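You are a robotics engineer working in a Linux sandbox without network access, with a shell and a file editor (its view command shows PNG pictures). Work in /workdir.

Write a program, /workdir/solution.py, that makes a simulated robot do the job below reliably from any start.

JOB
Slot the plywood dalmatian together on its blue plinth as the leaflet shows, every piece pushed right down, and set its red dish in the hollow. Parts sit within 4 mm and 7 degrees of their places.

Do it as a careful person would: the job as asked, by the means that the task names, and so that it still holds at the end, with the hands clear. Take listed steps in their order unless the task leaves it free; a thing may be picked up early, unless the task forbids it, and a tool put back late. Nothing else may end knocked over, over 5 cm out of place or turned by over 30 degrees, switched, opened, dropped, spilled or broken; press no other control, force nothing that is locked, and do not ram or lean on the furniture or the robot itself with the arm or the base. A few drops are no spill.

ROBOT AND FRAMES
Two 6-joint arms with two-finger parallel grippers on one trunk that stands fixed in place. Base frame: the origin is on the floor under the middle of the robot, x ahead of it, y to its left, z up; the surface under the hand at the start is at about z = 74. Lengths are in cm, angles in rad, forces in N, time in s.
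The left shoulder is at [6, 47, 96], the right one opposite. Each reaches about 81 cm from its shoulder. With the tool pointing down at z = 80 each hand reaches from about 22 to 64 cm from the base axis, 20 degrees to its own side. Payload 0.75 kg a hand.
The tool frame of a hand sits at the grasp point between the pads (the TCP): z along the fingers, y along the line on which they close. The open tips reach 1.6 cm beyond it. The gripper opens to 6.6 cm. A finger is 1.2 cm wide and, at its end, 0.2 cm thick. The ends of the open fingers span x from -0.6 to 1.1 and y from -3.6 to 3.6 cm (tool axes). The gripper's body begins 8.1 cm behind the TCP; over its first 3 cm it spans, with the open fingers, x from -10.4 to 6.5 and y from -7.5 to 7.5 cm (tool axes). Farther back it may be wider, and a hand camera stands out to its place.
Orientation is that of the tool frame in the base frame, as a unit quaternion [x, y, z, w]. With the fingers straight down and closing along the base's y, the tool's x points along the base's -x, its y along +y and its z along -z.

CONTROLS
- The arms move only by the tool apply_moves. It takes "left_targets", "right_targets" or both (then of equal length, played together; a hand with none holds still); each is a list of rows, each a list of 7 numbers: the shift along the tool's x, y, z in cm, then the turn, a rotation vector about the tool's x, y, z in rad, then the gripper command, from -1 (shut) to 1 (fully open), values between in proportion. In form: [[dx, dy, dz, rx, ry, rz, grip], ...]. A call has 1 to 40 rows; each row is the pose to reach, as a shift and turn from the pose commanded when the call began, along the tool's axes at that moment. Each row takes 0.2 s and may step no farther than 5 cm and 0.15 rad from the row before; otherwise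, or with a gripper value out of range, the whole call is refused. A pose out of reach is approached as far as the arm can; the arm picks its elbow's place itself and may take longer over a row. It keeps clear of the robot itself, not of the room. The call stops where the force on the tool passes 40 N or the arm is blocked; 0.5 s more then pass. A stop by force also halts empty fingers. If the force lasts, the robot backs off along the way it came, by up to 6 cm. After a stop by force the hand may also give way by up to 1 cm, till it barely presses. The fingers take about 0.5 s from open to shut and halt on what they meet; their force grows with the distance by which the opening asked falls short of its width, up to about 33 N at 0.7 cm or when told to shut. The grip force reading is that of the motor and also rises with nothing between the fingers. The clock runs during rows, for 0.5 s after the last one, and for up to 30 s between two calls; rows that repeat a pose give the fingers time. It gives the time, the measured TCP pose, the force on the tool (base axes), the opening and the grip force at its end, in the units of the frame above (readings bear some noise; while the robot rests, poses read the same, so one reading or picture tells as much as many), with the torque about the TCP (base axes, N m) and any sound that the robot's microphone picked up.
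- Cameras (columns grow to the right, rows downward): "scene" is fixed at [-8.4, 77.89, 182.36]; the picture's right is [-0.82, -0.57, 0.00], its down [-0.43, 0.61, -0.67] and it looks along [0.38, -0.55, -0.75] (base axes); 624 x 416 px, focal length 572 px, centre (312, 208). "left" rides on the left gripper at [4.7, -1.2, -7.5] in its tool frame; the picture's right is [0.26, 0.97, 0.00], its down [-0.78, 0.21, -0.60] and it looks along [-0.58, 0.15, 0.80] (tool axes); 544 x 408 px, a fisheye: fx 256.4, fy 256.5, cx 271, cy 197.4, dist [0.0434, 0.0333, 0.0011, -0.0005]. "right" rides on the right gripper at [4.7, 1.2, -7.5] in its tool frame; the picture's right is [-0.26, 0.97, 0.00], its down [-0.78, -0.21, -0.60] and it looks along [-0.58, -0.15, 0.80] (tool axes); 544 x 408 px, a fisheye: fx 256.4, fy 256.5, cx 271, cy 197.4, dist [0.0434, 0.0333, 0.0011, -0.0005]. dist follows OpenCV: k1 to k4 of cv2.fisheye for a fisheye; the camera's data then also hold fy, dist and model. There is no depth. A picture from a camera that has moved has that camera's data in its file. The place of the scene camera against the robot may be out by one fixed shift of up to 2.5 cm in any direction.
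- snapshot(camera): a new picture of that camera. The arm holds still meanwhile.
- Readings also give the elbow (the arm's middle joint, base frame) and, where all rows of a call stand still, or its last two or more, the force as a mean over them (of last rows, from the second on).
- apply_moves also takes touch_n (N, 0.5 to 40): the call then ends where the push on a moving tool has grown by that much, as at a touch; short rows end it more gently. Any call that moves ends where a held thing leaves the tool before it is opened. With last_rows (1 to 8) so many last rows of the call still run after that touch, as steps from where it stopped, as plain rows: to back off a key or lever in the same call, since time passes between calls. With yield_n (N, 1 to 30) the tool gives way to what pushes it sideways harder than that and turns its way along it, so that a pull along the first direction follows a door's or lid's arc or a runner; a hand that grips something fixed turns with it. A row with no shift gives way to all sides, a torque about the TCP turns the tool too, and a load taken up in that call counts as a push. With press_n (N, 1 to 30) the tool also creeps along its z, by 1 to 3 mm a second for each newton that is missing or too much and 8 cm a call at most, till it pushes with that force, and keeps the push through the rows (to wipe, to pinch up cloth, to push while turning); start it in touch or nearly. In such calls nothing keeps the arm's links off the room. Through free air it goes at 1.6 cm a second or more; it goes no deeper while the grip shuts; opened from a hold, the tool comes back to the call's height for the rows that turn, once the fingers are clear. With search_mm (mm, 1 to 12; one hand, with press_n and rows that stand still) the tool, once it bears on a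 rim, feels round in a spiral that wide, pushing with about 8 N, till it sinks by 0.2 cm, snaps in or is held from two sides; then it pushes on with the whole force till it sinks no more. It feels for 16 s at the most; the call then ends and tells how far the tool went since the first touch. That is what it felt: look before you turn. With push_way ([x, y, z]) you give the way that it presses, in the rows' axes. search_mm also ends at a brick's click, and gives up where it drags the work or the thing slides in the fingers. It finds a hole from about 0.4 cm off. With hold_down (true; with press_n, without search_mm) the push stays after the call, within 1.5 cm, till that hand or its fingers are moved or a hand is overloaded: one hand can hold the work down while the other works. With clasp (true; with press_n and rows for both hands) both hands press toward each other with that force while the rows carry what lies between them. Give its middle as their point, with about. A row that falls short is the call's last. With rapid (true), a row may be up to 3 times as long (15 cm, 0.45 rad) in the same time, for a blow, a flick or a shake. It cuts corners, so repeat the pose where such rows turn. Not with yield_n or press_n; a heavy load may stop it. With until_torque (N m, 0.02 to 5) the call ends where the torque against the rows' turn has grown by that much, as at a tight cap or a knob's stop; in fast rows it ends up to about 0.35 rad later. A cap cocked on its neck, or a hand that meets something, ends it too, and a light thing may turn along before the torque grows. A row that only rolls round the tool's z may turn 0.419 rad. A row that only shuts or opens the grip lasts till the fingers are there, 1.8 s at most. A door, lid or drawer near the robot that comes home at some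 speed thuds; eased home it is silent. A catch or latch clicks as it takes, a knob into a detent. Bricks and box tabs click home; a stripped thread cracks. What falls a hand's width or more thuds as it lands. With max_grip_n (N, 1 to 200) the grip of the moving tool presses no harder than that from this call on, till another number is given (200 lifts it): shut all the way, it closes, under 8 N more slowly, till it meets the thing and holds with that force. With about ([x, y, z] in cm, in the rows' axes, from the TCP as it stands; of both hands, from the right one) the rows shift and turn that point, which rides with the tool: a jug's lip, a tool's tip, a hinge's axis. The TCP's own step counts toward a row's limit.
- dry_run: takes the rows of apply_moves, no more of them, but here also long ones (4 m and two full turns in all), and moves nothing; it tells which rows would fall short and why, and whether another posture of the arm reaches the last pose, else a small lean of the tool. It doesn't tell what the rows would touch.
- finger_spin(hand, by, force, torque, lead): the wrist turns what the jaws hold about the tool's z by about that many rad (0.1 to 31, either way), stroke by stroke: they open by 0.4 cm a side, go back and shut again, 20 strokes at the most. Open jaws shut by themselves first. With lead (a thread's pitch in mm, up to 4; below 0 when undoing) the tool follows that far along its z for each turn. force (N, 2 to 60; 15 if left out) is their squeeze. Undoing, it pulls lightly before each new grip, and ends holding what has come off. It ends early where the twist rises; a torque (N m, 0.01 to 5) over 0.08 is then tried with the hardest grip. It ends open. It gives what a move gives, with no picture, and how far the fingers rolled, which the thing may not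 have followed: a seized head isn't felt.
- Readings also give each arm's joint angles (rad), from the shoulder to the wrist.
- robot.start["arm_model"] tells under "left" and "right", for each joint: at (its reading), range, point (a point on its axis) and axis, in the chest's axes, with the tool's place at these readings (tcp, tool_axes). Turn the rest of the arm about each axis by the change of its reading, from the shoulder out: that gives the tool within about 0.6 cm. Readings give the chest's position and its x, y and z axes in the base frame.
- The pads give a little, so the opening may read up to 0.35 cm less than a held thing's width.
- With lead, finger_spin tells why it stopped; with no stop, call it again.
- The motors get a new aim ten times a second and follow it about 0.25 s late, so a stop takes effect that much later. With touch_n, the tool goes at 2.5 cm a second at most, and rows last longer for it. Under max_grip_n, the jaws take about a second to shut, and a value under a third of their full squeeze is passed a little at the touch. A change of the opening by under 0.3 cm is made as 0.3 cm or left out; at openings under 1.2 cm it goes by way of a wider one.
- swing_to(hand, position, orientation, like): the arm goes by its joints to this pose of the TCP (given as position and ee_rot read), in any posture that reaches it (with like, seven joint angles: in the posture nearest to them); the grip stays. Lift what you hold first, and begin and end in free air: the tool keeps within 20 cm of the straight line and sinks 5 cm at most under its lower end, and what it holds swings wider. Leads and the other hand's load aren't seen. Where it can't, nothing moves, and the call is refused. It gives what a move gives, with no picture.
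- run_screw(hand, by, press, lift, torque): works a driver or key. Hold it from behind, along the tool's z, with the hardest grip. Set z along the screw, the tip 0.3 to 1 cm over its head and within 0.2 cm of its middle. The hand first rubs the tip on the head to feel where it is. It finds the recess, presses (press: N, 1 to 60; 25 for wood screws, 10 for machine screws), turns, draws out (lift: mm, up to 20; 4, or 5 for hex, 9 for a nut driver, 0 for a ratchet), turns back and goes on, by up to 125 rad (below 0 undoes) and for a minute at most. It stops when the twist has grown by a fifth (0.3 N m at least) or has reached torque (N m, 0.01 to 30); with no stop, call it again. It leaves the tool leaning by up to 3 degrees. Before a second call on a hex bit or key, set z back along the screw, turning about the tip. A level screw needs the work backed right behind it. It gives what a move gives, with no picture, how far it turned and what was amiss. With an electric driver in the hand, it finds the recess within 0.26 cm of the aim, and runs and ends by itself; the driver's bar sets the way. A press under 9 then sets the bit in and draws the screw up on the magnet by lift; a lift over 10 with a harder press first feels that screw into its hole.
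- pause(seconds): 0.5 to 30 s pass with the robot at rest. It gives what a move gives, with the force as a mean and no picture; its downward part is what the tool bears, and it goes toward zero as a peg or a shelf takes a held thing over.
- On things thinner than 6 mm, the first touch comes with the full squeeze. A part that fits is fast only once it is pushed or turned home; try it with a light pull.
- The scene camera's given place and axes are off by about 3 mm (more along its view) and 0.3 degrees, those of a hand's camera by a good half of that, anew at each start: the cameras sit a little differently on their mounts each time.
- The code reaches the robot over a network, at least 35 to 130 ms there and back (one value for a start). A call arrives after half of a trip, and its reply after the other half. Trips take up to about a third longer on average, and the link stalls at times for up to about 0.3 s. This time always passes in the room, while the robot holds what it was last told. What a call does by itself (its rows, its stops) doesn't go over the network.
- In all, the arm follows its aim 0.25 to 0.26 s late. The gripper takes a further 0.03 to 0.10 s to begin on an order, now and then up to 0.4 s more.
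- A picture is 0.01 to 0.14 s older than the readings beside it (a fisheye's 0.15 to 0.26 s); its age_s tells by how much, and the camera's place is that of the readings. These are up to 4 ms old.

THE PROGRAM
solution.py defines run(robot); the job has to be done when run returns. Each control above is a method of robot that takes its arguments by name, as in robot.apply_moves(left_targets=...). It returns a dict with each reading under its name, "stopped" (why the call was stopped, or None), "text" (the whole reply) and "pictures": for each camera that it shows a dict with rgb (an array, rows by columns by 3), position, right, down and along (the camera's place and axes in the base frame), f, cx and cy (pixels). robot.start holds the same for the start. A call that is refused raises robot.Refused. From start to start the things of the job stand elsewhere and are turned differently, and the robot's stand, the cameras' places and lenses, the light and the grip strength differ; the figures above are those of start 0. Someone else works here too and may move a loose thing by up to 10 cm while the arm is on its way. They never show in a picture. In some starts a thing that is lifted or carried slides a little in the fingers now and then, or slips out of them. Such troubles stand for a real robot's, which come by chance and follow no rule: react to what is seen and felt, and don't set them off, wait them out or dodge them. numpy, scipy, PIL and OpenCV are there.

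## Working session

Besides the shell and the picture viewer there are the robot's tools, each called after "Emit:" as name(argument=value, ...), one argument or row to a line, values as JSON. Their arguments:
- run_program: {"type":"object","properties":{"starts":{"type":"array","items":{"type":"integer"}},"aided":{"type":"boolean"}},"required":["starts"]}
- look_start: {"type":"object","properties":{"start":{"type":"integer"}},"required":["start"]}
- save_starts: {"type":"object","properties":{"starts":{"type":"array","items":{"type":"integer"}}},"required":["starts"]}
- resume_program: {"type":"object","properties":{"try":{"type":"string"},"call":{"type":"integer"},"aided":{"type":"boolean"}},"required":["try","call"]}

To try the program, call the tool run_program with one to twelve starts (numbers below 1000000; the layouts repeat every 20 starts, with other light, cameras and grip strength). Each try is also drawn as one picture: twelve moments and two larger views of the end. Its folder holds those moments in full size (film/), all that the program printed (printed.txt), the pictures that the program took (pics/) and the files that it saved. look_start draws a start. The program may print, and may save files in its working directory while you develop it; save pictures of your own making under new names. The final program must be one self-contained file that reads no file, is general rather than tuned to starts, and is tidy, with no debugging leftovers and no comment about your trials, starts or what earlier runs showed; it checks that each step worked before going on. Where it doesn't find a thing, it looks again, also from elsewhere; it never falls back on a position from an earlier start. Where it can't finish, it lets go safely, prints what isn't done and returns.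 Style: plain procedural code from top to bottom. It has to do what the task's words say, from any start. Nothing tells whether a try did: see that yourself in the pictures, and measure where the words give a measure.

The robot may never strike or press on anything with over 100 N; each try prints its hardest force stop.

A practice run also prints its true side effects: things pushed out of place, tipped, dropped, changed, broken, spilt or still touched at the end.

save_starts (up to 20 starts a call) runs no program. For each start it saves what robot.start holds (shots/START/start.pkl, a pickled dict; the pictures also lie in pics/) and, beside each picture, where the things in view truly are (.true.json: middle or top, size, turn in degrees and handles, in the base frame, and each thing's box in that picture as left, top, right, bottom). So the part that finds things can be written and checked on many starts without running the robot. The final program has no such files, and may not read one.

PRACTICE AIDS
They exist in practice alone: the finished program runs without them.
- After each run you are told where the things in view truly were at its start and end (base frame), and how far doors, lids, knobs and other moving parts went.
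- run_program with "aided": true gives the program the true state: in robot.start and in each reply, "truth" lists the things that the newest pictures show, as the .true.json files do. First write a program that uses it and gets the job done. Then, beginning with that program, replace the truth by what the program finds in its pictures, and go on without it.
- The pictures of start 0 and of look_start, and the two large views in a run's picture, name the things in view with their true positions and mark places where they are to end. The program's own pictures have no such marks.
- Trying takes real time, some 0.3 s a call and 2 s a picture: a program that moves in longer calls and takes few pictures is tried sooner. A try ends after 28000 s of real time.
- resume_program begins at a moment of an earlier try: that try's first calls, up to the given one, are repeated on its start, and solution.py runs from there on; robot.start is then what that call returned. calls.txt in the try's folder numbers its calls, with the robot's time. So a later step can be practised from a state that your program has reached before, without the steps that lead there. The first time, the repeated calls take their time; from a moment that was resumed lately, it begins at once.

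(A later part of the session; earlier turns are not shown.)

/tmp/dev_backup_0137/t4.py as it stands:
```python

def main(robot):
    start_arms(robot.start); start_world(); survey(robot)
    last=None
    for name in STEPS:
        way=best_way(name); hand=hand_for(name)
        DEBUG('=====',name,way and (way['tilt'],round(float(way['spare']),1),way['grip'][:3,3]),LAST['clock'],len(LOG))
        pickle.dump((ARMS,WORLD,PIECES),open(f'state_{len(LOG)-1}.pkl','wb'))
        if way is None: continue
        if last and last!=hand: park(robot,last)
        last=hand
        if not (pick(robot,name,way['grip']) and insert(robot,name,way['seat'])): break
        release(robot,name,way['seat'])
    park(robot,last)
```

```bash
cd /workdir; cat dev/p5_world.py dev/p6_plan.py
```

```text
# ---------------------------------------------------------------- where things are

# One Kalman filter holds each arm's joint and tool offsets and each board's x, y and yaw.
BLOCK = {'left': np.arange(0, 12), 'right': np.arange(12, 24), 'plinth': np.arange(24, 27),
         'left rack': np.arange(27, 30), 'right rack': np.arange(30, 33)}
BOARDS = ('plinth', 'left rack', 'right rack')
ARM_SIGMA = np.r_[0.02, 0.025, 0.035, 0.05, 0.05, 0.04, spread(0.4, 0.6)]
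BODY_SWAY = np.r_[0.15, 0.04, 0.02, np.radians([0.3, 0.1, 0.2])]
MODEL_NOISE = spread(0.07, 0.15)
WORLD = {}
PIECES = {}


def start_world():
    WORLD.update(x=np.zeros(33), P=np.diag(np.r_[ARM_SIGMA, ARM_SIGMA, np.ones(9)] ** 2), known=set(),
                 front=0.0, back=np.inf, hand=None)
    PIECES.clear()
    PIECES.update({name: {'on': rack, 'pose': racked(rack, name)} for rack in RACKS for name in RACKS[rack]})
    for hand in HANDS:
        q = joints_for(hand, leaning((40, -15 * SENSE[hand], 85), 180, 0))
        update_world(lambda x: (true_tool(hand, q, x) - chain(hand, q)[0])[:3, 3], BLOCK[hand], np.eye(3) * 0.7 ** 2)


def true_tool(hand, q, x=None):
    offsets = (WORLD['x'] if x is None else x)[BLOCK[hand]]
    return chain(hand, q + offsets[:6])[0] @ nudge(offsets[6:])


def tool_now(hand):
    """The tool's true pose, including what the last picture showed beyond the model."""
    return true_tool(hand, ARMS[hand]['q']) @ ARMS[hand]['residue']


def joints_to(hand, T):
    """The joint readings at which the tool truly has this pose."""
    offsets = WORLD['x'][BLOCK[hand]]
    return joints_for(hand, T @ inv(nudge(offsets[6:]) @ ARMS[hand]['residue'])) - offsets[:6]


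def flat_pose(board, place):
    """The pose of a board that lies on the table at this place (x, y, yaw), or at these places."""
    x, y, yaw = np.moveaxis(place, -1, 0)
    T = np.zeros(x.shape + (4, 4)) + pose((0, 0, TABLE_Z + SHAPES[kind_of(board)]['high'][2]))
    T[..., 0, 3], T[..., 1, 3] = x, y
    T[..., 0, 0], T[..., 1, 1], T[..., 1, 0], T[..., 0, 1] = np.cos(yaw), np.cos(yaw), np.sin(yaw), -np.sin(yaw)
    return T


def board_pose(board, x=None):
    return flat_pose(board, (WORLD['x'] if x is None else x)[BLOCK[board]])


def pose_of(name):
    if name in BOARDS:
        return board_pose(name)
    on = PIECES[name]['on']
    return (tool_now(on) if on in HANDS else board_pose(on)) @ PIECES[name]['pose']


def pieces_on(holder):
    return [name for name, piece in PIECES.items() if piece['on'] == holder]


def things(boards=BOARDS, hands=()):
    """The names of these boards and of the pieces on them and in these hands."""
    return ([name for board in boards if board in WORLD['known'] for name in [board] + pieces_on(board)]
            + [name for hand in hands for name in pieces_on(hand)])


def bodies_of(names):
    return [(SHAPES[kind_of(name)], pose_of(name)) for name in names]


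def slopes(function, x, columns):
    J = np.zeros((len(function(x)), len(x)))
    J[:, columns] = np.array([function(x + 1e-5 * np.eye(len(x))[k]) - function(x) for k in columns]).T / 1e-5
    return J


def update_world(misfit, columns, noise):
    """An iterated Kalman update toward misfit(x) = 0. Gives how surprising the measurement was."""
    prior, P = WORLD['x'], WORLD['P']
    x = prior
    for _ in range(3):
        J = slopes(misfit, x, columns)
        S = J @ P @ J.T + noise
        news = -misfit(x) - J @ (prior - x)
        gain = P @ J.T @ np.linalg.inv(S)
        x, before = prior + gain @ news, x
        if np.abs(x - before).max() < 2e-3:
            break
    WORLD.update(x=x, P=P - gain @ S @ gain.T)
    return news @ np.linalg.solve(S, news)


def loosen(board, cm, degrees, at=None):
    """Adds doubt to a board's pose, and sets it if it is given."""
    k = BLOCK[board]
    WORLD['P'][k, k] += np.array([cm, cm, np.radians(degrees)]) ** 2
    if at is not None:
        WORLD['x'][k] = at


def take_view(robot, hand):
    arm = ARMS[hand]
    picture = robot.snapshot(camera=hand)['pictures'][hand]
    if 'mount' not in arm:
        arm['mount'] = inv(arm['read']) @ camera_pose(picture)
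    return dict(make_view(picture, arm['mount'], arm['opening']), hand=hand, q=arm['q'])


def camera_now(hand):
    return tool_now(hand) @ ARMS[hand]['mount']


def share_found(result, members, least=25):
    return result['hits'][members].sum() / max(result['count'][members].sum(), least)


def register(view, board, slack=None, watched=(), camera=None):
    """Fits a board with its pieces to a view and learns from it. Gives the fit, or None if they aren't there.

    slack: for some pieces, how far each may be off its pose on the board; the fit then gives these poses too.
    watched: those among them that are searched for more widely if they don't show at once.
    """
    hand, slack = view['hand'], slack or {}
    names = things(hands=[hand])
    wanted = [names.index(name) for name in things([board])]
    columns = np.r_[BLOCK[hand], BLOCK[board]]

    def tool_on_board(x):
        return inv(board_pose(board, x)) @ true_tool(hand, view['q'], x)

    expected = tool_on_board(WORLD['x'])
    J = slopes(lambda x: gap(expected, tool_on_board(x)), WORLD['x'], columns)
    sigma = 1.5 * np.sqrt(np.diag(J @ WORLD['P'] @ J.T)) + spread(0.2, 0.6)
    bodies, fits = bodies_of(names), []
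    body = [names.index(name) for name in pieces_on(board) if board == 'plinth' and STEPS[name][2]]
    sway = [(board_pose(board) @ pose((0, 0, 9)), body, BODY_SWAY)] if body else []
    for search, wider in [(False, 1)] * int(camera is not None or sigma[:3].max() < 0.5) + [(True, 1), (True, 3)]:
        loose = [(pose_of(name) @ pose(joint_points(name).mean(0)), [names.index(name)], play * wider ** (name in watched))
                 for name, play in slack.items()]
        result = fit(view, camera_now(hand) if camera is None else camera, sigma * wider ** 0.4, bodies, wanted,
                     sway + loose, search)
        result['found'] = {name: share_found(result, [k], 12) for k, name in enumerate(names)}
        fits.append((2 * result['hits'].sum() - result['count'].sum() - 4 * wider, result))
        if min([share_found(result, wanted)] + [result['found'][name] for name in watched]) > 0.7:
            break
    result = max(fits, key=lambda item: item[0])[1]
    others = [k for k in wanted if names[k] not in watched]
    if max(share_found(result, wanted, 50), share_found(result, others, 100)) < 0.58:
        return None
    seen = inv(board_pose(board)) @ result['camera'] @ inv(ARMS[hand]['mount'])
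    result['poses'] = {name: inv(board_pose(board)) @ result['bodies'][names.index(name)][1] for name in slack}
    result['surprise'] = update_world(lambda x: gap(seen, tool_on_board(x)), columns,
                                      result['doubt'][:6, :6] + np.diag(MODEL_NOISE ** 2))
    ARMS[hand]['residue'] = inv(tool_on_board(WORLD['x'])) @ seen
    return result


# ---------------------------------------------------------------- finding the boards

MAP_X, MAP_Y = np.arange(5, 90, 0.5), np.arange(-70, 70, 0.5)


def colour_masks(rgb):
    """Blue, wood and mat pixels, after taking out the colour cast that the mat shows."""
    log = np.log(cv2.GaussianBlur(rgb.astype(np.float32), (0, 0), 1.2) + 8)
    warm, cool = log[..., 0] - log[..., 1], log[..., 2] - log[..., 1]
    mat = (warm < -0.17) & (cool < 0.08)
    if mat.sum() > 3000:
        warm = warm - np.clip(np.median(warm[mat]) + 0.4, -0.1, 0.1)
        cool = cool - np.clip(np.median(cool[mat]) + 0.15, -0.1, 0.1)
    return {'plinth': (cool - warm > 0.4) & (cool > 0.13), 'rack': (warm > 0.1) & (warm < 0.6) & (cool < -0.22),
            'mat': (warm < -0.2) & (cool < 0.05)}


def map_points(z):
    return np.stack(np.meshgrid(MAP_X, MAP_Y, z, indexing='ij'), -1)[:, :, 0]


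def from_above(view, camera, image, z):
    """An image of the view laid on the level z; not a number where the view doesn't show it."""
    pixels = to_pixels(view['picture'], apply(inv(camera), map_points(z)))
    return np.where(read_at(view['free'].astype(np.float32), pixels) > 0.9,
                    read_at(image.astype(np.float32), pixels), np.nan)


def likely_places(view, board):
    """Poses (x, y, yaw) of the board at the patch of its colour and size, each way round."""
    kind = kind_of(board)
    masks = colour_masks(view['picture']['rgb'])
    other = masks['mat'] | masks['rack' if kind == 'plinth' else 'plinth']
    evidence = from_above(view, camera_now(view['hand']), masks[kind] * 1.2 - other * 0.8 - 0.2, TABLE_Z + 2)
    evidence = np.nan_to_num(evidence).astype(np.float32)
    if kind == 'rack':
        evidence[:, MAP_Y * SENSE[board.split()[0]] > 12] = 0
    half = SHAPES[kind]['high'][:2]
    offsets = np.stack(np.mgrid[-42:43, -42:43], -1) * 0.5
    best = (0.35 * 16 * half.prod(), None)
    for yaw in np.arange(0, 180, 3):
        beyond = (np.abs(offsets @ turn('z', yaw)[:2, :2]) - half).max(-1)
        score = (cv2.filter2D(evidence, -1, (beyond < 0).astype(np.float32))
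                 - cv2.filter2D(np.maximum(evidence, 0), -1, ((beyond > 0.8) & (beyond < 3)).astype(np.float32)))
        i, j = np.unravel_index(score.argmax(), score.shape)
        best = max(best, (score[i, j], (MAP_X[i], MAP_Y[j], yaw)), key=lambda item: item[0])
    if best[1] is None:
        return []
    x, y, yaw = best[1]
    return [np.array([x, y, np.radians(yaw + extra)]) for extra in np.arange(0, 360, 180 if kind == 'plinth' else 90)]


def detect(view, board):
    """Looks for a board anywhere in the view. Tells whether it was found beyond doubt."""
    camera, tries = camera_now(view['hand']), []
    for place in likely_places(view, board):
        T = flat_pose(board, place)
        pixels = to_pixels(view['picture'], apply(inv(camera) @ T, OUTER_POINTS[kind_of(board)]))
        if read_at(view['free'].astype(np.float32), pixels[None]).mean() < 0.8:
            return False
        bodies = [(SHAPES[kind_of(board)], T)]
        bodies += [(SHAPES[kind_of(name)], T @ PIECES[name]['pose']) for name in pieces_on(board)]
        result = fit(dict(view, pivot=inv(camera) @ T), camera, spread(1.2, 3.5), bodies, range(len(bodies)))
        as_before = board in WORLD['known'] and np.cos(place[2] - WORLD['x'][BLOCK[board]][2]) > 0.75
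        tries.append((2 * result['hits'].sum() - result['count'].sum() + 25 * as_before, place, result))
    tries.sort(key=lambda item: -item[0])
    if not tries:
        return False
    score, place, result = tries[0]
    if score < max(50, tries[1][0] + 20) or np.trace(result['doubt'][:3, :3]) > 0.7 ** 2:
        return False
    before = WORLD['x'].copy(), WORLD['P'].copy(), set(WORLD['known'])
    loosen(board, 5, 12, place)
    WORLD['known'].add(board)
    if register(view, board, camera=result['camera']) is None:
        WORLD['x'], WORLD['P'], WORLD['known'] = before
        return False
    return True


def find_table_ends(views):
    """The table's front edge and the leaflet's foot are where the mat between the racks begins and ends."""
    middle = np.mean([board_pose(rack)[:2, 3] for rack in RACKS], 0)
    lane = np.abs(MAP_Y - middle[1]) < 12
    points = map_points(TABLE_Z)[:, lane]
    seen, mat = np.zeros((2, len(MAP_X)))
    for view in views:
        camera = true_tool(view['hand'], view['q']) @ ARMS[view['hand']]['mount']
        laid = from_above(view, camera, colour_masks(view['picture']['rgb'])['mat'], TABLE_Z)[:, lane]
        hidden = cast(camera[:3, 3], unit(points - camera[:3, 3]).reshape(-1, 3), bodies_of(things()))[2] >= 0
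        laid[hidden.reshape(laid.shape)] = np.nan
        seen, mat = seen + np.isfinite(laid).sum(1), mat + np.nansum(laid, 1)
    score = np.r_[0, np.cumsum(2 * mat / (seen + 5) - 0.9 * seen / (seen + 5) - 0.1)]
    k = np.searchsorted(MAP_X, middle[0])
    WORLD['front'], WORLD['back'] = MAP_X[score[:k].argmin()], MAP_X[k + score[k:].argmax() - 1]


# ---------------------------------------------------------------- reach and room

JOINT_RANGE = np.array([(-3, 3), (-1.7, 1.19), (0, 2.8), (-2.8, 2.8), (0.25, 2.15), (-2.9, 2.9)])
HAND_BOXES = [((2.8, -3.5, -11), (7.0, 3.5, -6.8)), ((-10.4, -7.5, -11.1), (6.5, 7.5, -8.1)),
              ((-5, -5, -25), (5, 5, -11))]
FINGER_BOXES = [((-0.25, -0.55, 0.9), (1.05, 0.55, 1.7)), ((-0.7, -1, -0.3), (1.35, 1, 0.9)),
                ((-1.3, -1.55, -1.7), (1.7, 1.55, -0.3)), ((-1.8, -2.1, -3.2), (2.1, 2.1, -1.7)),
                ((-2.8, -3.6, -8.1), (2.8, 3.6, -3.2))]
OUT_OF_REACH = 300
CORNERS = np.array([(x, y, z) for x in (0, 1) for y in (0, 1) for z in (0, 1)])


def raised(T, cm):
    return pose((0, 0, cm)) @ T


def spare_reach(hand, T):
    """How much farther the arm could stretch at this pose, or these poses; negative if a joint can't do it."""
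    q = joints_to(hand, T)
    spare = spare_room(hand, T @ inv(nudge(WORLD['x'][BLOCK[hand]][6:])))
    return np.where(((q > JOINT_RANGE[:, 0]) & (q < JOINT_RANGE[:, 1])).all(-1), spare, np.minimum(spare, 0) - 5)


def outer_points(kind):
    shape = SHAPES[kind]
    if kind in ('plinth', 'rack'):
        u, v = np.meshgrid(*np.linspace(shape['low'], shape['high'], 16).T[:2])
        return np.c_[u.ravel(), v.ravel(), np.full(u.size, shape['high'][2])]
    line = along_outline(shape['outline'], 0.8)[0]
    return np.c_[line, np.full(len(line), 1.2 if kind == 'dish' else 0)]


OUTER_POINTS = {kind: outer_points(kind) for kind in SHAPES}


def cloud_of(placed):
    """Points on these (name, pose) pairs."""
    return np.concatenate([apply(T, OUTER_POINTS[kind_of(name)]) for name, T in placed] + [[(0, 0, -999)]])


def cloud_now():
    return cloud_of([(name, pose_of(name)) for name in things()])


def finger_boxes(opening):
    return [(np.add(low, (0, -opening / 2, 0)), np.add(high, (0, opening / 2, 0))) for low, high in FINGER_BOXES]


def distance(T, boxes, cloud):
    """The least distance from these boxes, given in the frame T, to the points."""
    low, high = np.array(boxes, float).transpose(1, 0, 2)
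    points = apply(inv(T), cloud)[:, None]
    beyond = np.maximum(low - points, points - high)
    return (np.linalg.norm(np.maximum(beyond, 0), axis=2) + np.minimum(beyond.max(2), 0)).min()


def off_leaflet(points):
    return 0.9 * (WORLD['back'] - points[..., 0]) + 0.43 * (points[..., 2] - TABLE_Z)


def room(T, boxes, cloud):
    """The least distance from these boxes, given in the frame T, to the points, the table and the leaflet."""
    corners = apply(T, np.concatenate([low + CORNERS * np.subtract(high, low) for low, high in boxes]))
    return min(distance(T, boxes, cloud), corners[:, 2].min() - TABLE_Z, off_leaflet(corners).min())


def room_now(hand, T, cloud):
    """The room round the hand and what it holds, were the tool at T."""
    least = room(T, HAND_BOXES + finger_boxes(ARMS[hand]['opening']), cloud)
    for name in pieces_on(hand):
        shape = SHAPES[kind_of(name)]
        least = min(least, room(T @ PIECES[name]['pose'], [(shape['low'], shape['high'])], cloud))
    return least


def within_reach(hand, T):
    """The pose, drawn level toward the shoulder as far as the arm needs."""
    T = T.copy()
    for _ in range(60):
        if spare_stretch(hand, T) > 0.7:
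            break
        T[:2, 3] -= 0.5 * unit(wrist_of(hand, T)[:2])
    return T


def straight(hand, A, B, step=2.0):
    """Joint readings along the straight line from one true pose of the tool to another."""
    d = gap(A, B)
    n = int(max(np.linalg.norm(d[:3]) / step, np.linalg.norm(d[3:]) / 0.1)) + 1
    return [joints_to(hand, A @ nudge(d * k / n)) for k in range(1, n + 1)]


def go(robot, hand, T, step=2.0, **options):
    return follow(robot, hand, straight(hand, tool_now(hand), T, step), **options)


def travel(robot, hand, goal):
    """Goes up, across and down to the goal, as low as keeps the hand and its load clear of things."""
    start, cloud = tool_now(hand), cloud_now()
    ends = [(T[:3, 3], room_now(hand, T, cloud)) for T in (start, goal)]
    best = (-np.inf, None)
    for height in max(start[2, 3], goal[2, 3]) + np.array([0, 2, 4, 7, 10, 14, 18]):
        A, B = (within_reach(hand, raised(T, height - T[2, 3])) for T in (start, goal))
        a, b = joints_to(hand, A), joints_to(hand, B)
        n = int(max(np.abs(b - a)[:3].max() / 0.06, np.abs(b - a).max() / 0.11)) + 1
        path = straight(hand, start, A) + list(np.linspace(a, b, n + 1)[1:]) + straight(hand, B, goal)
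        spare = min(room_now(hand, T, cloud) - min([2.5] + [gone + 0.2 * np.linalg.norm(T[:3, 3] - at) - 0.3
                                                            for at, gone in ends])
                    for T in (true_tool(hand, q) for q in path))
        best = max(best, (spare, path), key=lambda item: item[0])
        if spare > 0:
            break
    arrived = follow(robot, hand, best[1])
    if arrived and np.linalg.norm(gap(goal, tool_now(hand))[:3]) > 1.2:
        go(robot, hand, goal)
    return np.linalg.norm(gap(goal, tool_now(hand))[:3]) < 1.5


def glide(robot, hand, T, points, hop=0.0, **options):
    """A short slow move that brings these points of the tool where they are with the tool at T.

    A slight turn is left as it is. With a hop the tool comes from that far above, so that its joints go on
    without turning back when it is lowered next.
    """
    now, pivot = tool_now(hand), pose(np.mean(points, 0))
    d = gap(now @ pivot, T @ pivot)
    allowed = 0.015 / np.ptp(points, axis=0).max(initial=2)
    d[3:] *= np.clip(1 - allowed / max(np.linalg.norm(d[3:]), 1e-9), 0, 1)
    T = now @ pivot @ nudge(d) @ inv(pivot)
    path = straight(hand, now, raised(T, hop), 0.6 if hop else 0.25)
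    return follow(robot, hand, path + (straight(hand, raised(T, hop), T, 0.25) if hop else []), **options)


def settle(robot, hand, T, points, tolerance, tries=4, **options):
    """Corrects until these points of the tool are within the tolerance of where they are with the tool at T."""
    for attempt in range(tries):
        miss = apply(T, points) - apply(tool_now(hand), points)
        if np.abs(miss * (1, 1, 0.4)).max() < tolerance * (1 + attempt / tries):
            return
        glide(robot, hand, T, points, **options)


# ---------------------------------------------------------------- choosing grips

def grips_for(name):
    """Poses of the tool in the piece's own axes, each with its tilt."""
    if name == 'dish':
        tools = [(leaning((0, 0, 0.35), bearing, tilt), tilt) for bearing in range(0, 360, 20) for tilt in (10, 20, 30)]
    else:
        grips = GRIPS[kind_of(name)]
        grips = grips if name in LENGTHWISE else grips + [(-u, v, -way) for u, v, way in grips]
        tools = [(pose(rotation=UPRIGHT.T) @ leaning((u, 0, v), 90 - 90 * way, tilt), tilt)
                 for u, v, way in grips for tilt in range(5, 55, 5)]
    return [(T @ pose(-FINGERTIP), tilt) for T, tilt in tools]


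def lift_clear(name, grip):
    """How far above its grip the hand has to be for the fingertips to clear the piece."""
    top = 1.2 if name == 'dish' else SHAPES[kind_of(name)]['high'][1]
    tip = apply(grip, FINGERTIP)[2 if name == 'dish' else 1]
    return top - tip + 1.0


def ways_to_place(name):
    """The grips that suit both the rack and the dog so far, each with the piece's seat on the plinth."""
    hand, order = hand_for(name), list(STEPS)
    earlier = order[:order.index(name)]
    rack = PIECES[name]['on']
    on_rack = cloud_of([(other, pose_of(other)) for other in things([rack]) if other not in earlier + [name]])
    on_dog = cloud_of([(other, seated(other)) for other in earlier] + [('plinth', np.eye(4))])
    boxes = HAND_BOXES + FINGER_BOXES[3:]
    ways = []
    for grip, tilt in grips_for(name):
        T = pose_of(name) @ grip
        reach = min(spare_reach(hand, T), spare_reach(hand, raised(T, lift_clear(name, grip))))
        free = min(room(T, boxes, on_rack), distance(T, HAND_BOXES, cloud_of([(name, pose_of(name))])))
        for way in range(0, 360, 20) if name == 'dish' else (1,) if name in LENGTHWISE else (1, -1):
            seat = seated(name, way)
            if free > 0.5 and reach > 0 and distance(seat @ grip, boxes, on_dog) > 0.5:
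                ways.append({'grip': grip, 'seat': seat, 'tilt': tilt, 'reach': reach})
    return ways


def strain(name, way, plinth, spare=spare_reach):
    """How hard a way of placing the piece is for the arm, with the plinth at this pose or these poses."""
    reach = way['reach']
    for height in (0, JOINTS[kind_of(name)][1][0] + 1.2):
        reach = np.minimum(reach, spare(hand_for(name), plinth @ raised(way['seat'] @ way['grip'], height)))
    return (12 * np.exp(-np.maximum(reach, 0) / 2) + (OUT_OF_REACH - 20 * np.minimum(reach, 0)) * (reach < 0.5)
            + abs(way['tilt'] - 25) / 10 + 0.1 * abs(way['grip'][0, 3]))


def best_way(name):
    """The grip and seat that the arm reaches with most ease, or None."""
    plinth, racks = board_pose('plinth'), cloud_of([(other, pose_of(other)) for other in things(RACKS) if other != name])
    for way in sorted(ways_to_place(name), key=lambda way: strain(name, way, plinth)):
        if strain(name, way, plinth) < OUT_OF_REACH and room(plinth @ way['seat'] @ way['grip'], HAND_BOXES, racks) > 1:
            return way
    return None
```

```bash
cd /workdir; cat dev/p7_push.py; cat dev/t4.py dev/tlog.py dev/mk.sh dev/sum.sh
```

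```text
# ---------------------------------------------------------------- sliding the plinth within reach of both arms

PLACE_LOW, PLACE_STEP, PLACE_COUNT = np.array([14, -20, 0]), np.array([1, 1, np.pi / 36]), (54, 52, 72)
SPACE_LOW, SPACE_COUNT = np.array([-15, -55, TABLE_Z]), (120, 125, 30)
HEADINGS = 24
OVERHANG = 3.5
FRICTION_RADIUS = 12.8
PUSH_HEIGHT = 1.5
STAND_OFF = 1.0
STRIDE = 1.5
NOWHERE = (150, 0, 0)
RACK_BLOCKS = np.concatenate([BLOCK[rack] for rack in RACKS])
PLAN = {}

# Where the shut fingertips may push on the plinth's sides: u, v and the outward bearing.
CONTACTS = ([(u, 6.5 * s, 90 * s) for u in (-13.3, -9, -4.5, 0, 4.5, 9, 13.3) for s in (1, -1)]
            + [(15 * s, v, 90 - 90 * s) for v in (-4.8, 0, 4.8) for s in (1, -1)])


def stance_for(out, along, roll=0):
    """The shut tool against a side that faces +x, its wrist leaning outward and along the side by these slopes."""
    T = leaning((0, 0, 0), bearing_of((out, along)), np.degrees(np.arctan(np.hypot(out, along))))
    T = T @ pose(rotation=turn('z', roll)) @ pose(-FINGERTIP)
    hull = apply(T, np.r_[FINGER_HULLS[0], FINGER_HULLS[0] * (1, -1, 1)])
    points = np.linspace(hull[:, None], hull[None], 50).reshape(-1, 3)
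    return pose((-points[points[:, 2] < 2.8 - PUSH_HEIGHT, 0].min(), 0, 0)) @ T


GOOD_STANCES = ([stance_for(out, s * along) for out, along in [(0.45, 0), (0.45, 0.5), (0.25, 0), (0.25, 0.3), (0.75, 0),
                                                                (0.25, 0.8), (0.8, 0.6)] for s in (1, -1)[:1 + (along > 0)]]
                + [stance_for(out, 0, roll) for out in (0.45, 0.25) for roll in (60, -60, 110, -110)])
STANCES = GOOD_STANCES + [stance_for(*slopes) for slopes in [(-0.01, 0), (0, 0.5), (0, -0.5), (-0.2, 0), (-0.2, 0.4),
                                                             (-0.2, -0.4), (-0.4, 0), (-0.4, 0.4), (-0.4, -0.4)]]
PUSHERS = [(hand, stance) for stance in STANCES for hand in HANDS]


def contact_pose(contact, off=0.0):
    """The frame of a contact on the plinth's side, x outward."""
    u, v, bearing = contact
    return pose((u, v, PUSH_HEIGHT - 1.4), turn('z', bearing)) @ pose((off, 0, 0))


def slide_of(contact, slant, length):
    """How the plinth moves (u, v, yaw) when it is pushed that far at this contact, aslant by so many degrees."""
    force = turn('z', contact[2] + slant)[:2, 0] * -1
    angle = length * (contact[0] * force[1] - contact[1] * force[0]) / FRICTION_RADIUS ** 2
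    return np.r_[turn('z', np.degrees(angle / 2))[:2, :2] @ force * length * np.sinc(angle / 2 / np.pi), angle]


def shifted(places, slide):
    c, s = np.cos(places[..., 2]), np.sin(places[..., 2])
    return places + np.stack([c * slide[0] - s * slide[1], s * slide[0] + c * slide[1], 0 * c + slide[2]], -1)


def leeway(places):
    """How far the plinth at these places is from the racks, the leaflet and too much overhang."""
    x, y, yaw = places.T
    (a, b), (p, q) = SHAPES['plinth']['high'][:2], SHAPES['rack']['high'][:2]
    span = a * np.abs(np.cos(yaw)) + b * np.abs(np.sin(yaw))
    least = np.minimum(WORLD['back'] - x - span, x - WORLD['front'] - np.maximum(span - OVERHANG, 4))
    for rack in RACKS:
        rx, ry, turned = WORLD['x'][BLOCK[rack]]
        c, s = np.abs(np.cos(yaw - turned)), np.abs(np.sin(yaw - turned))
        apart = [np.abs((x - rx) * np.cos(angle) + (y - ry) * np.sin(angle)) - width for angle, width in [
            (yaw, a + p * c + q * s), (yaw + np.pi / 2, b + p * s + q * c),
            (turned, p + a * c + b * s), (turned + np.pi / 2, q + a * s + b * c)]]
        least = np.minimum(least, np.max(apart, 0))
    return least


def pusher_map():
    """For each outward heading and place of the fingertips, a bit for each pusher that can stand there."""
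    space = np.stack(np.indices(SPACE_COUNT), -1) + SPACE_LOW
    free = np.ones(SPACE_COUNT, bool)
    cells = np.round(cloud_of([(name, pose_of(name)) for name in things(RACKS)])[:-1] - SPACE_LOW).astype(int)
    free[tuple(np.clip(cells, 0, np.subtract(SPACE_COUNT, 1)).T)] = False
    clear = np.minimum(ndimage.distance_transform_edt(free), off_leaflet(space))
    nx, ny = SPACE_COUNT[0] - 40, SPACE_COUNT[1] - 40
    tips = space[20:-20, 20:-20, 0] + (0, 0, PUSH_HEIGHT)
    hull = np.concatenate([np.mgrid[[slice(a, b, 1j * (int((b - a) / 3) + 2)) for a, b in zip(*box)]].reshape(3, -1).T
                           for box in HAND_BOXES[:2] + FINGER_BOXES])
    bits = np.zeros((HEADINGS, nx, ny), np.int64)
    for heading in range(HEADINGS):
        for k, stance in enumerate(STANCES):
            T = pose(rotation=turn('z', heading * 360 / HEADINGS)) @ stance
            cells = np.unique(np.round(apply(T, hull) + (20, 20, PUSH_HEIGHT)).astype(int), axis=0)
            roomy = np.min([clear[i:i + nx, j:j + ny, max(z, 0)] for i, j, z in cells], 0) > 1.2
            tools = np.tile(T, (roomy.sum(), 1, 1))
            tools[:, :3, 3] += tips[roomy]
            for hand in HANDS:
                bits[heading][roomy] |= (spare_reach(hand, tools) > 1.2) * (1 << 2 * k + HANDS.index(hand))
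    return bits


def pushers_at(places, contact, off):
    bits = PLAN['bits']
    x, y, yaw = shifted(places, np.r_[contact_pose(contact, off)[:2, 3], np.radians(contact[2])]).T
    i, j = (np.clip(np.round(value - low - 20).astype(int), 0, n - 1)
            for value, low, n in zip((x, y), SPACE_LOW, bits.shape[1:]))
    return bits[np.round(yaw / (2 * np.pi) * HEADINGS).astype(int) % HEADINGS, i, j]


def strokes_from(places, loaded):
    """Every push from these places: the stroke, which places allow it, where it leads, its cost and its pushers."""
    dog = cloud_of([(name, seated(name)) for name in STEPS if loaded])
    at_first = leeway(places)
    for contact in CONTACTS:
        allowed = sum(3 << 2 * k for k, stance in enumerate(STANCES)
                      if distance(contact_pose(contact) @ stance, HAND_BOXES + FINGER_BOXES, dog) > 0.8)
        ready = allowed & pushers_at(places, contact, STAND_OFF)
        for slant in (0, -20, 20):
            k = np.nonzero(ready)[0]
            pushers, before, cost = ready[k], at_first[k], np.full(len(k), 7 + 7 * loaded + abs(slant) / 20)
            for length in STRIDE * np.arange(1, 9):
                after = shifted(places[k], slide_of(contact, slant, length))
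                pushers, spare = pushers & pushers_at(after, contact, 0), leeway(after)
                cost = cost + 0.6 + (pushers % 4 ** len(GOOD_STANCES) == 0) + 2.5 * np.maximum(0.8 + 0.1 * length - spare, 0) ** 2
                good = (pushers > 0) & (spare > np.minimum(before - 0.1, 0))
                k, pushers, before, cost = k[good], pushers[good], spare[good], cost[good]
                if length not in (5 * STRIDE, 7 * STRIDE):
                    yield (contact, slant, length), k, after[good], cost, pushers


def blend(places):
    """The matrix that interpolates the plan's values to these places. The last value stands for blocked places."""
    at, numbers = (places - PLACE_LOW) / PLACE_STEP, PLAN['numbers']
    low = np.floor(at).astype(int)
    cells = np.array([numbers[np.ravel_multi_index((low + corner).T, PLACE_COUNT, mode=('clip', 'clip', 'wrap'))]
                      for corner in CORNERS]).T
    weights = np.array([np.abs(1 - corner - (at - low)).prod(1) for corner in CORNERS], np.float32).T * (cells >= 0)
    weights += 1e-5
    weights /= weights.sum(1, keepdims=True)
    return sparse.csr_matrix((weights.ravel(), cells.ravel() % (numbers.max() + 2), 8 * np.arange(len(places) + 1)),
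                             (len(places), numbers.max() + 2))


def hardship(name, places):
    plinths, ways = flat_pose('plinth', places), PLAN['ways'][name]
    return 7 * np.min([strain(name, way, plinths, spare_room) for way in ways] + [np.full(len(places), 3e3)], 0)


def plan_pushes(names):
    """For each of these steps and each place of the plinth, the least cost of all pushes and steps from there on."""
    places = np.indices(PLACE_COUNT).reshape(3, -1).T * PLACE_STEP + PLACE_LOW
    free = leeway(places) > 0
    places, numbers = np.r_[places[free], [NOWHERE]], np.where(free, np.cumsum(free) - 1, -1).astype(np.int32)
    PLAN.update(bits=pusher_map(), numbers=numbers, racks=WORLD['x'][RACK_BLOCKS], ways={}, before={}, after={},
                barred=[])
    value, made_for = 3 * np.maximum(1 - leeway(places), 0) ** 2, None
    for name in reversed(names):
        loaded = name != 'dish'
        if loaded != made_for:
            edges = [(k, blend(after), cost) for _, k, after, cost, _ in strokes_from(places, loaded) if len(k)]
            made_for = loaded
        PLAN['ways'][name], PLAN['after'][name] = ways_to_place(name)[::1 if loaded else 17], value
        value = value + hardship(name, places)
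        for _ in range(12):
            previous = value.copy()
            for k, leads, cost in edges:
                value[k] = np.minimum(value[k], cost + leads @ value)
            if (previous - value).max() < 2:
                break
        PLAN['before'][name] = value


def stroke_path(place, stroke, stance):
    """The tool's poses for a push: above its start, at its start, along it, drawn back, and above its end."""
    contact, slant, length = stroke
    steps = round(length + 10 * abs(slide_of(*stroke)[2]))
    plinths = [flat_pose('plinth', shifted(place, slide_of(contact, slant, s))) for s in np.linspace(0, length, steps + 1)]
    first, last = (plinths[k] @ contact_pose(contact, STAND_OFF) @ stance for k in (0, -1))
    return [raised(first, 3.5), first] + [T @ contact_pose(contact) @ stance for T in plinths] + [last, raised(last, 3)]


def next_push(name, last_hand):
    """The hand, stroke and stance of the best push before this step, or None if the plinth is best left alone."""
    places, value = WORLD['x'][None, BLOCK['plinth']], PLAN['before'][name]
    stay = hardship(name, places) + blend(places) @ PLAN['after'][name]
    options = []
    for stroke, k, after, cost, pushers in strokes_from(places, name != 'dish'):
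        if len(k):
            cost = cost + blend(after) @ value
            options += [(cost[0] + 2 * (hand != last_hand) + 0.1 * number, hand, stroke, stance)
                        for number, (hand, stance) in enumerate(PUSHERS) if pushers[0] >> number & 1 and cost < stay]
    racks = cloud_of([(other, pose_of(other)) for other in things(RACKS)])
    for cost, hand, stroke, stance in sorted(options, key=lambda option: option[0]):
        path = stroke_path(places[0], stroke, stance)
        if ((hand, stroke[0]) not in PLAN['barred'] and spare_reach(hand, np.array(path)).min() > 0.5
                and all(room(T, HAND_BOXES + FINGER_BOXES, racks) > 0.4 for T in path)):
            here = blend(places).indices
            value[here] = np.maximum(value[here], cost + 5)
            return hand, stroke, stance
    return None

def main(robot):
    start_arms(robot.start); start_world(); PLAN.clear()
    if not survey(robot): DEBUG('SURVEY FAILED'); return
    for name in STEPS:
        pickle.dump((ARMS,WORLD,PIECES),open(f'state_{len(LOG)-1}.pkl','wb'))
        DEBUG('#####',name,len(LOG)-1)
        if not build(robot,name):
            DEBUG('FAILED',name,PIECES[name]['on']); break
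    else: DEBUG('ALL DONE',LAST['clock'])
    for h in HANDS: park(robot,h)


import pickle, time, traceback
np.set_printoptions(precision=2,suppress=True,linewidth=200)
LOG=[]; OUT=open('debug.txt','w'); LAST={}; FITS=[]
def DEBUG(*a):
    out=[]
    for x in a:
        if isinstance(x,dict) and 'picture' in x: out.append(f'#{len(LOG)-1}')
        elif isinstance(x,dict) and 'hits' in x:
            out.append(f"[{int(x['hits'].sum())}/{int(x['count'].sum())} s{x.get('surprise',0):.0f} d{np.sqrt(np.diag(x['doubt']))[-6:]*[1,1,1,57,57,57]}]")
        elif isinstance(x,np.ndarray) and x.shape==(6,): out.append(str(x*[1,1,1,57.3,57.3,57.3]))
        elif isinstance(x,float): out.append(f'{x:.2f}')
        else: out.append(str(x))
    print(*out,file=OUT,flush=True)
_fit=fit
def fit(view,camera,sigma,bodies,wanted,loose=(),search=True):
    r=_fit(view,camera,sigma,bodies,wanted,loose,search)
    names={id(s):n for n,s in SHAPES.items()}
    FITS.append(dict(i=len(LOG)-1,hand=view.get('hand'),pivot=view['pivot'],mount=ARMS[view['hand']]['mount'],opening=ARMS[view['hand']]['opening'],camera=camera,sigma=sigma,bodies=[(names[id(s)],T) for s,T in bodies],wanted=list(wanted),loose=list(loose),search=search,pixel=r.get('pixel'),hit=r.get('hit'),hits=r['hits'],count=r['count'],out=r['camera']))
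    return r
def FORCE(h): return LAST[h+'_force']
def TRUTH(robot,name=None):
    r=robot.r.snapshot(camera='scene')
    return [(t['name'],t['centre'],t['yaw'],t['tilt']) for t in r.get('truth',[]) if name is None or t['name'].split()[-1] in name]
class Spy:
    def __init__(s,robot): s.r=robot; s.start=robot.start; s.Refused=robot.Refused; LOG.append(('start',dict(robot.start),{})); s.tag=''
    def __getattr__(s,name):
        f=getattr(s.r,name)
        def g(**kw):
            r=f(**kw); LOG.append(('snap '+s.tag if name=='snapshot' else name,dict(r),{h:ARMS[h]['command'].copy() for h in ARMS}))
            if name!='snapshot': LAST.update(r)
            if name=='apply_moves':
                odd=[l for l in r['text'].split('\n') if ': [' not in l and 'width' not in l and 'grasp_force' not in l and 'clock' not in l and 'stops so far' not in l]
                if odd: DEBUG('NOTE',len(LOG)-1,r['stopped'],odd)
            return r
        return g
def run(robot):
    try: main(Spy(robot))
    except Exception: DEBUG(traceback.format_exc())
    finally: pickle.dump(LOG,open('log.pkl','wb')); pickle.dump(FITS,open('fits.pkl','wb'))
cd /workdir/dev; cat p0_head.py p1_vision.py p2_arm.py p3_parts.py p4_motion.py p5_world.py p6_plan.py $(ls p7_*.py 2>/dev/null) p8_build.py tlog.py $1 > ../solution.py; python3 -m py_compile ../solution.py
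for d in /workdir/runs/$1_*; do echo "--- $d"; grep -E "${2:-=====|MISS|None|NOTE|Error|PUSH|FIND|FOUND|LOST|PUT|FAILED|STRAI|DONE}" $d/debug.txt | sed 's/np.float64//g' | cut -c1-${W:-190} | head -${N:-70}; done
```

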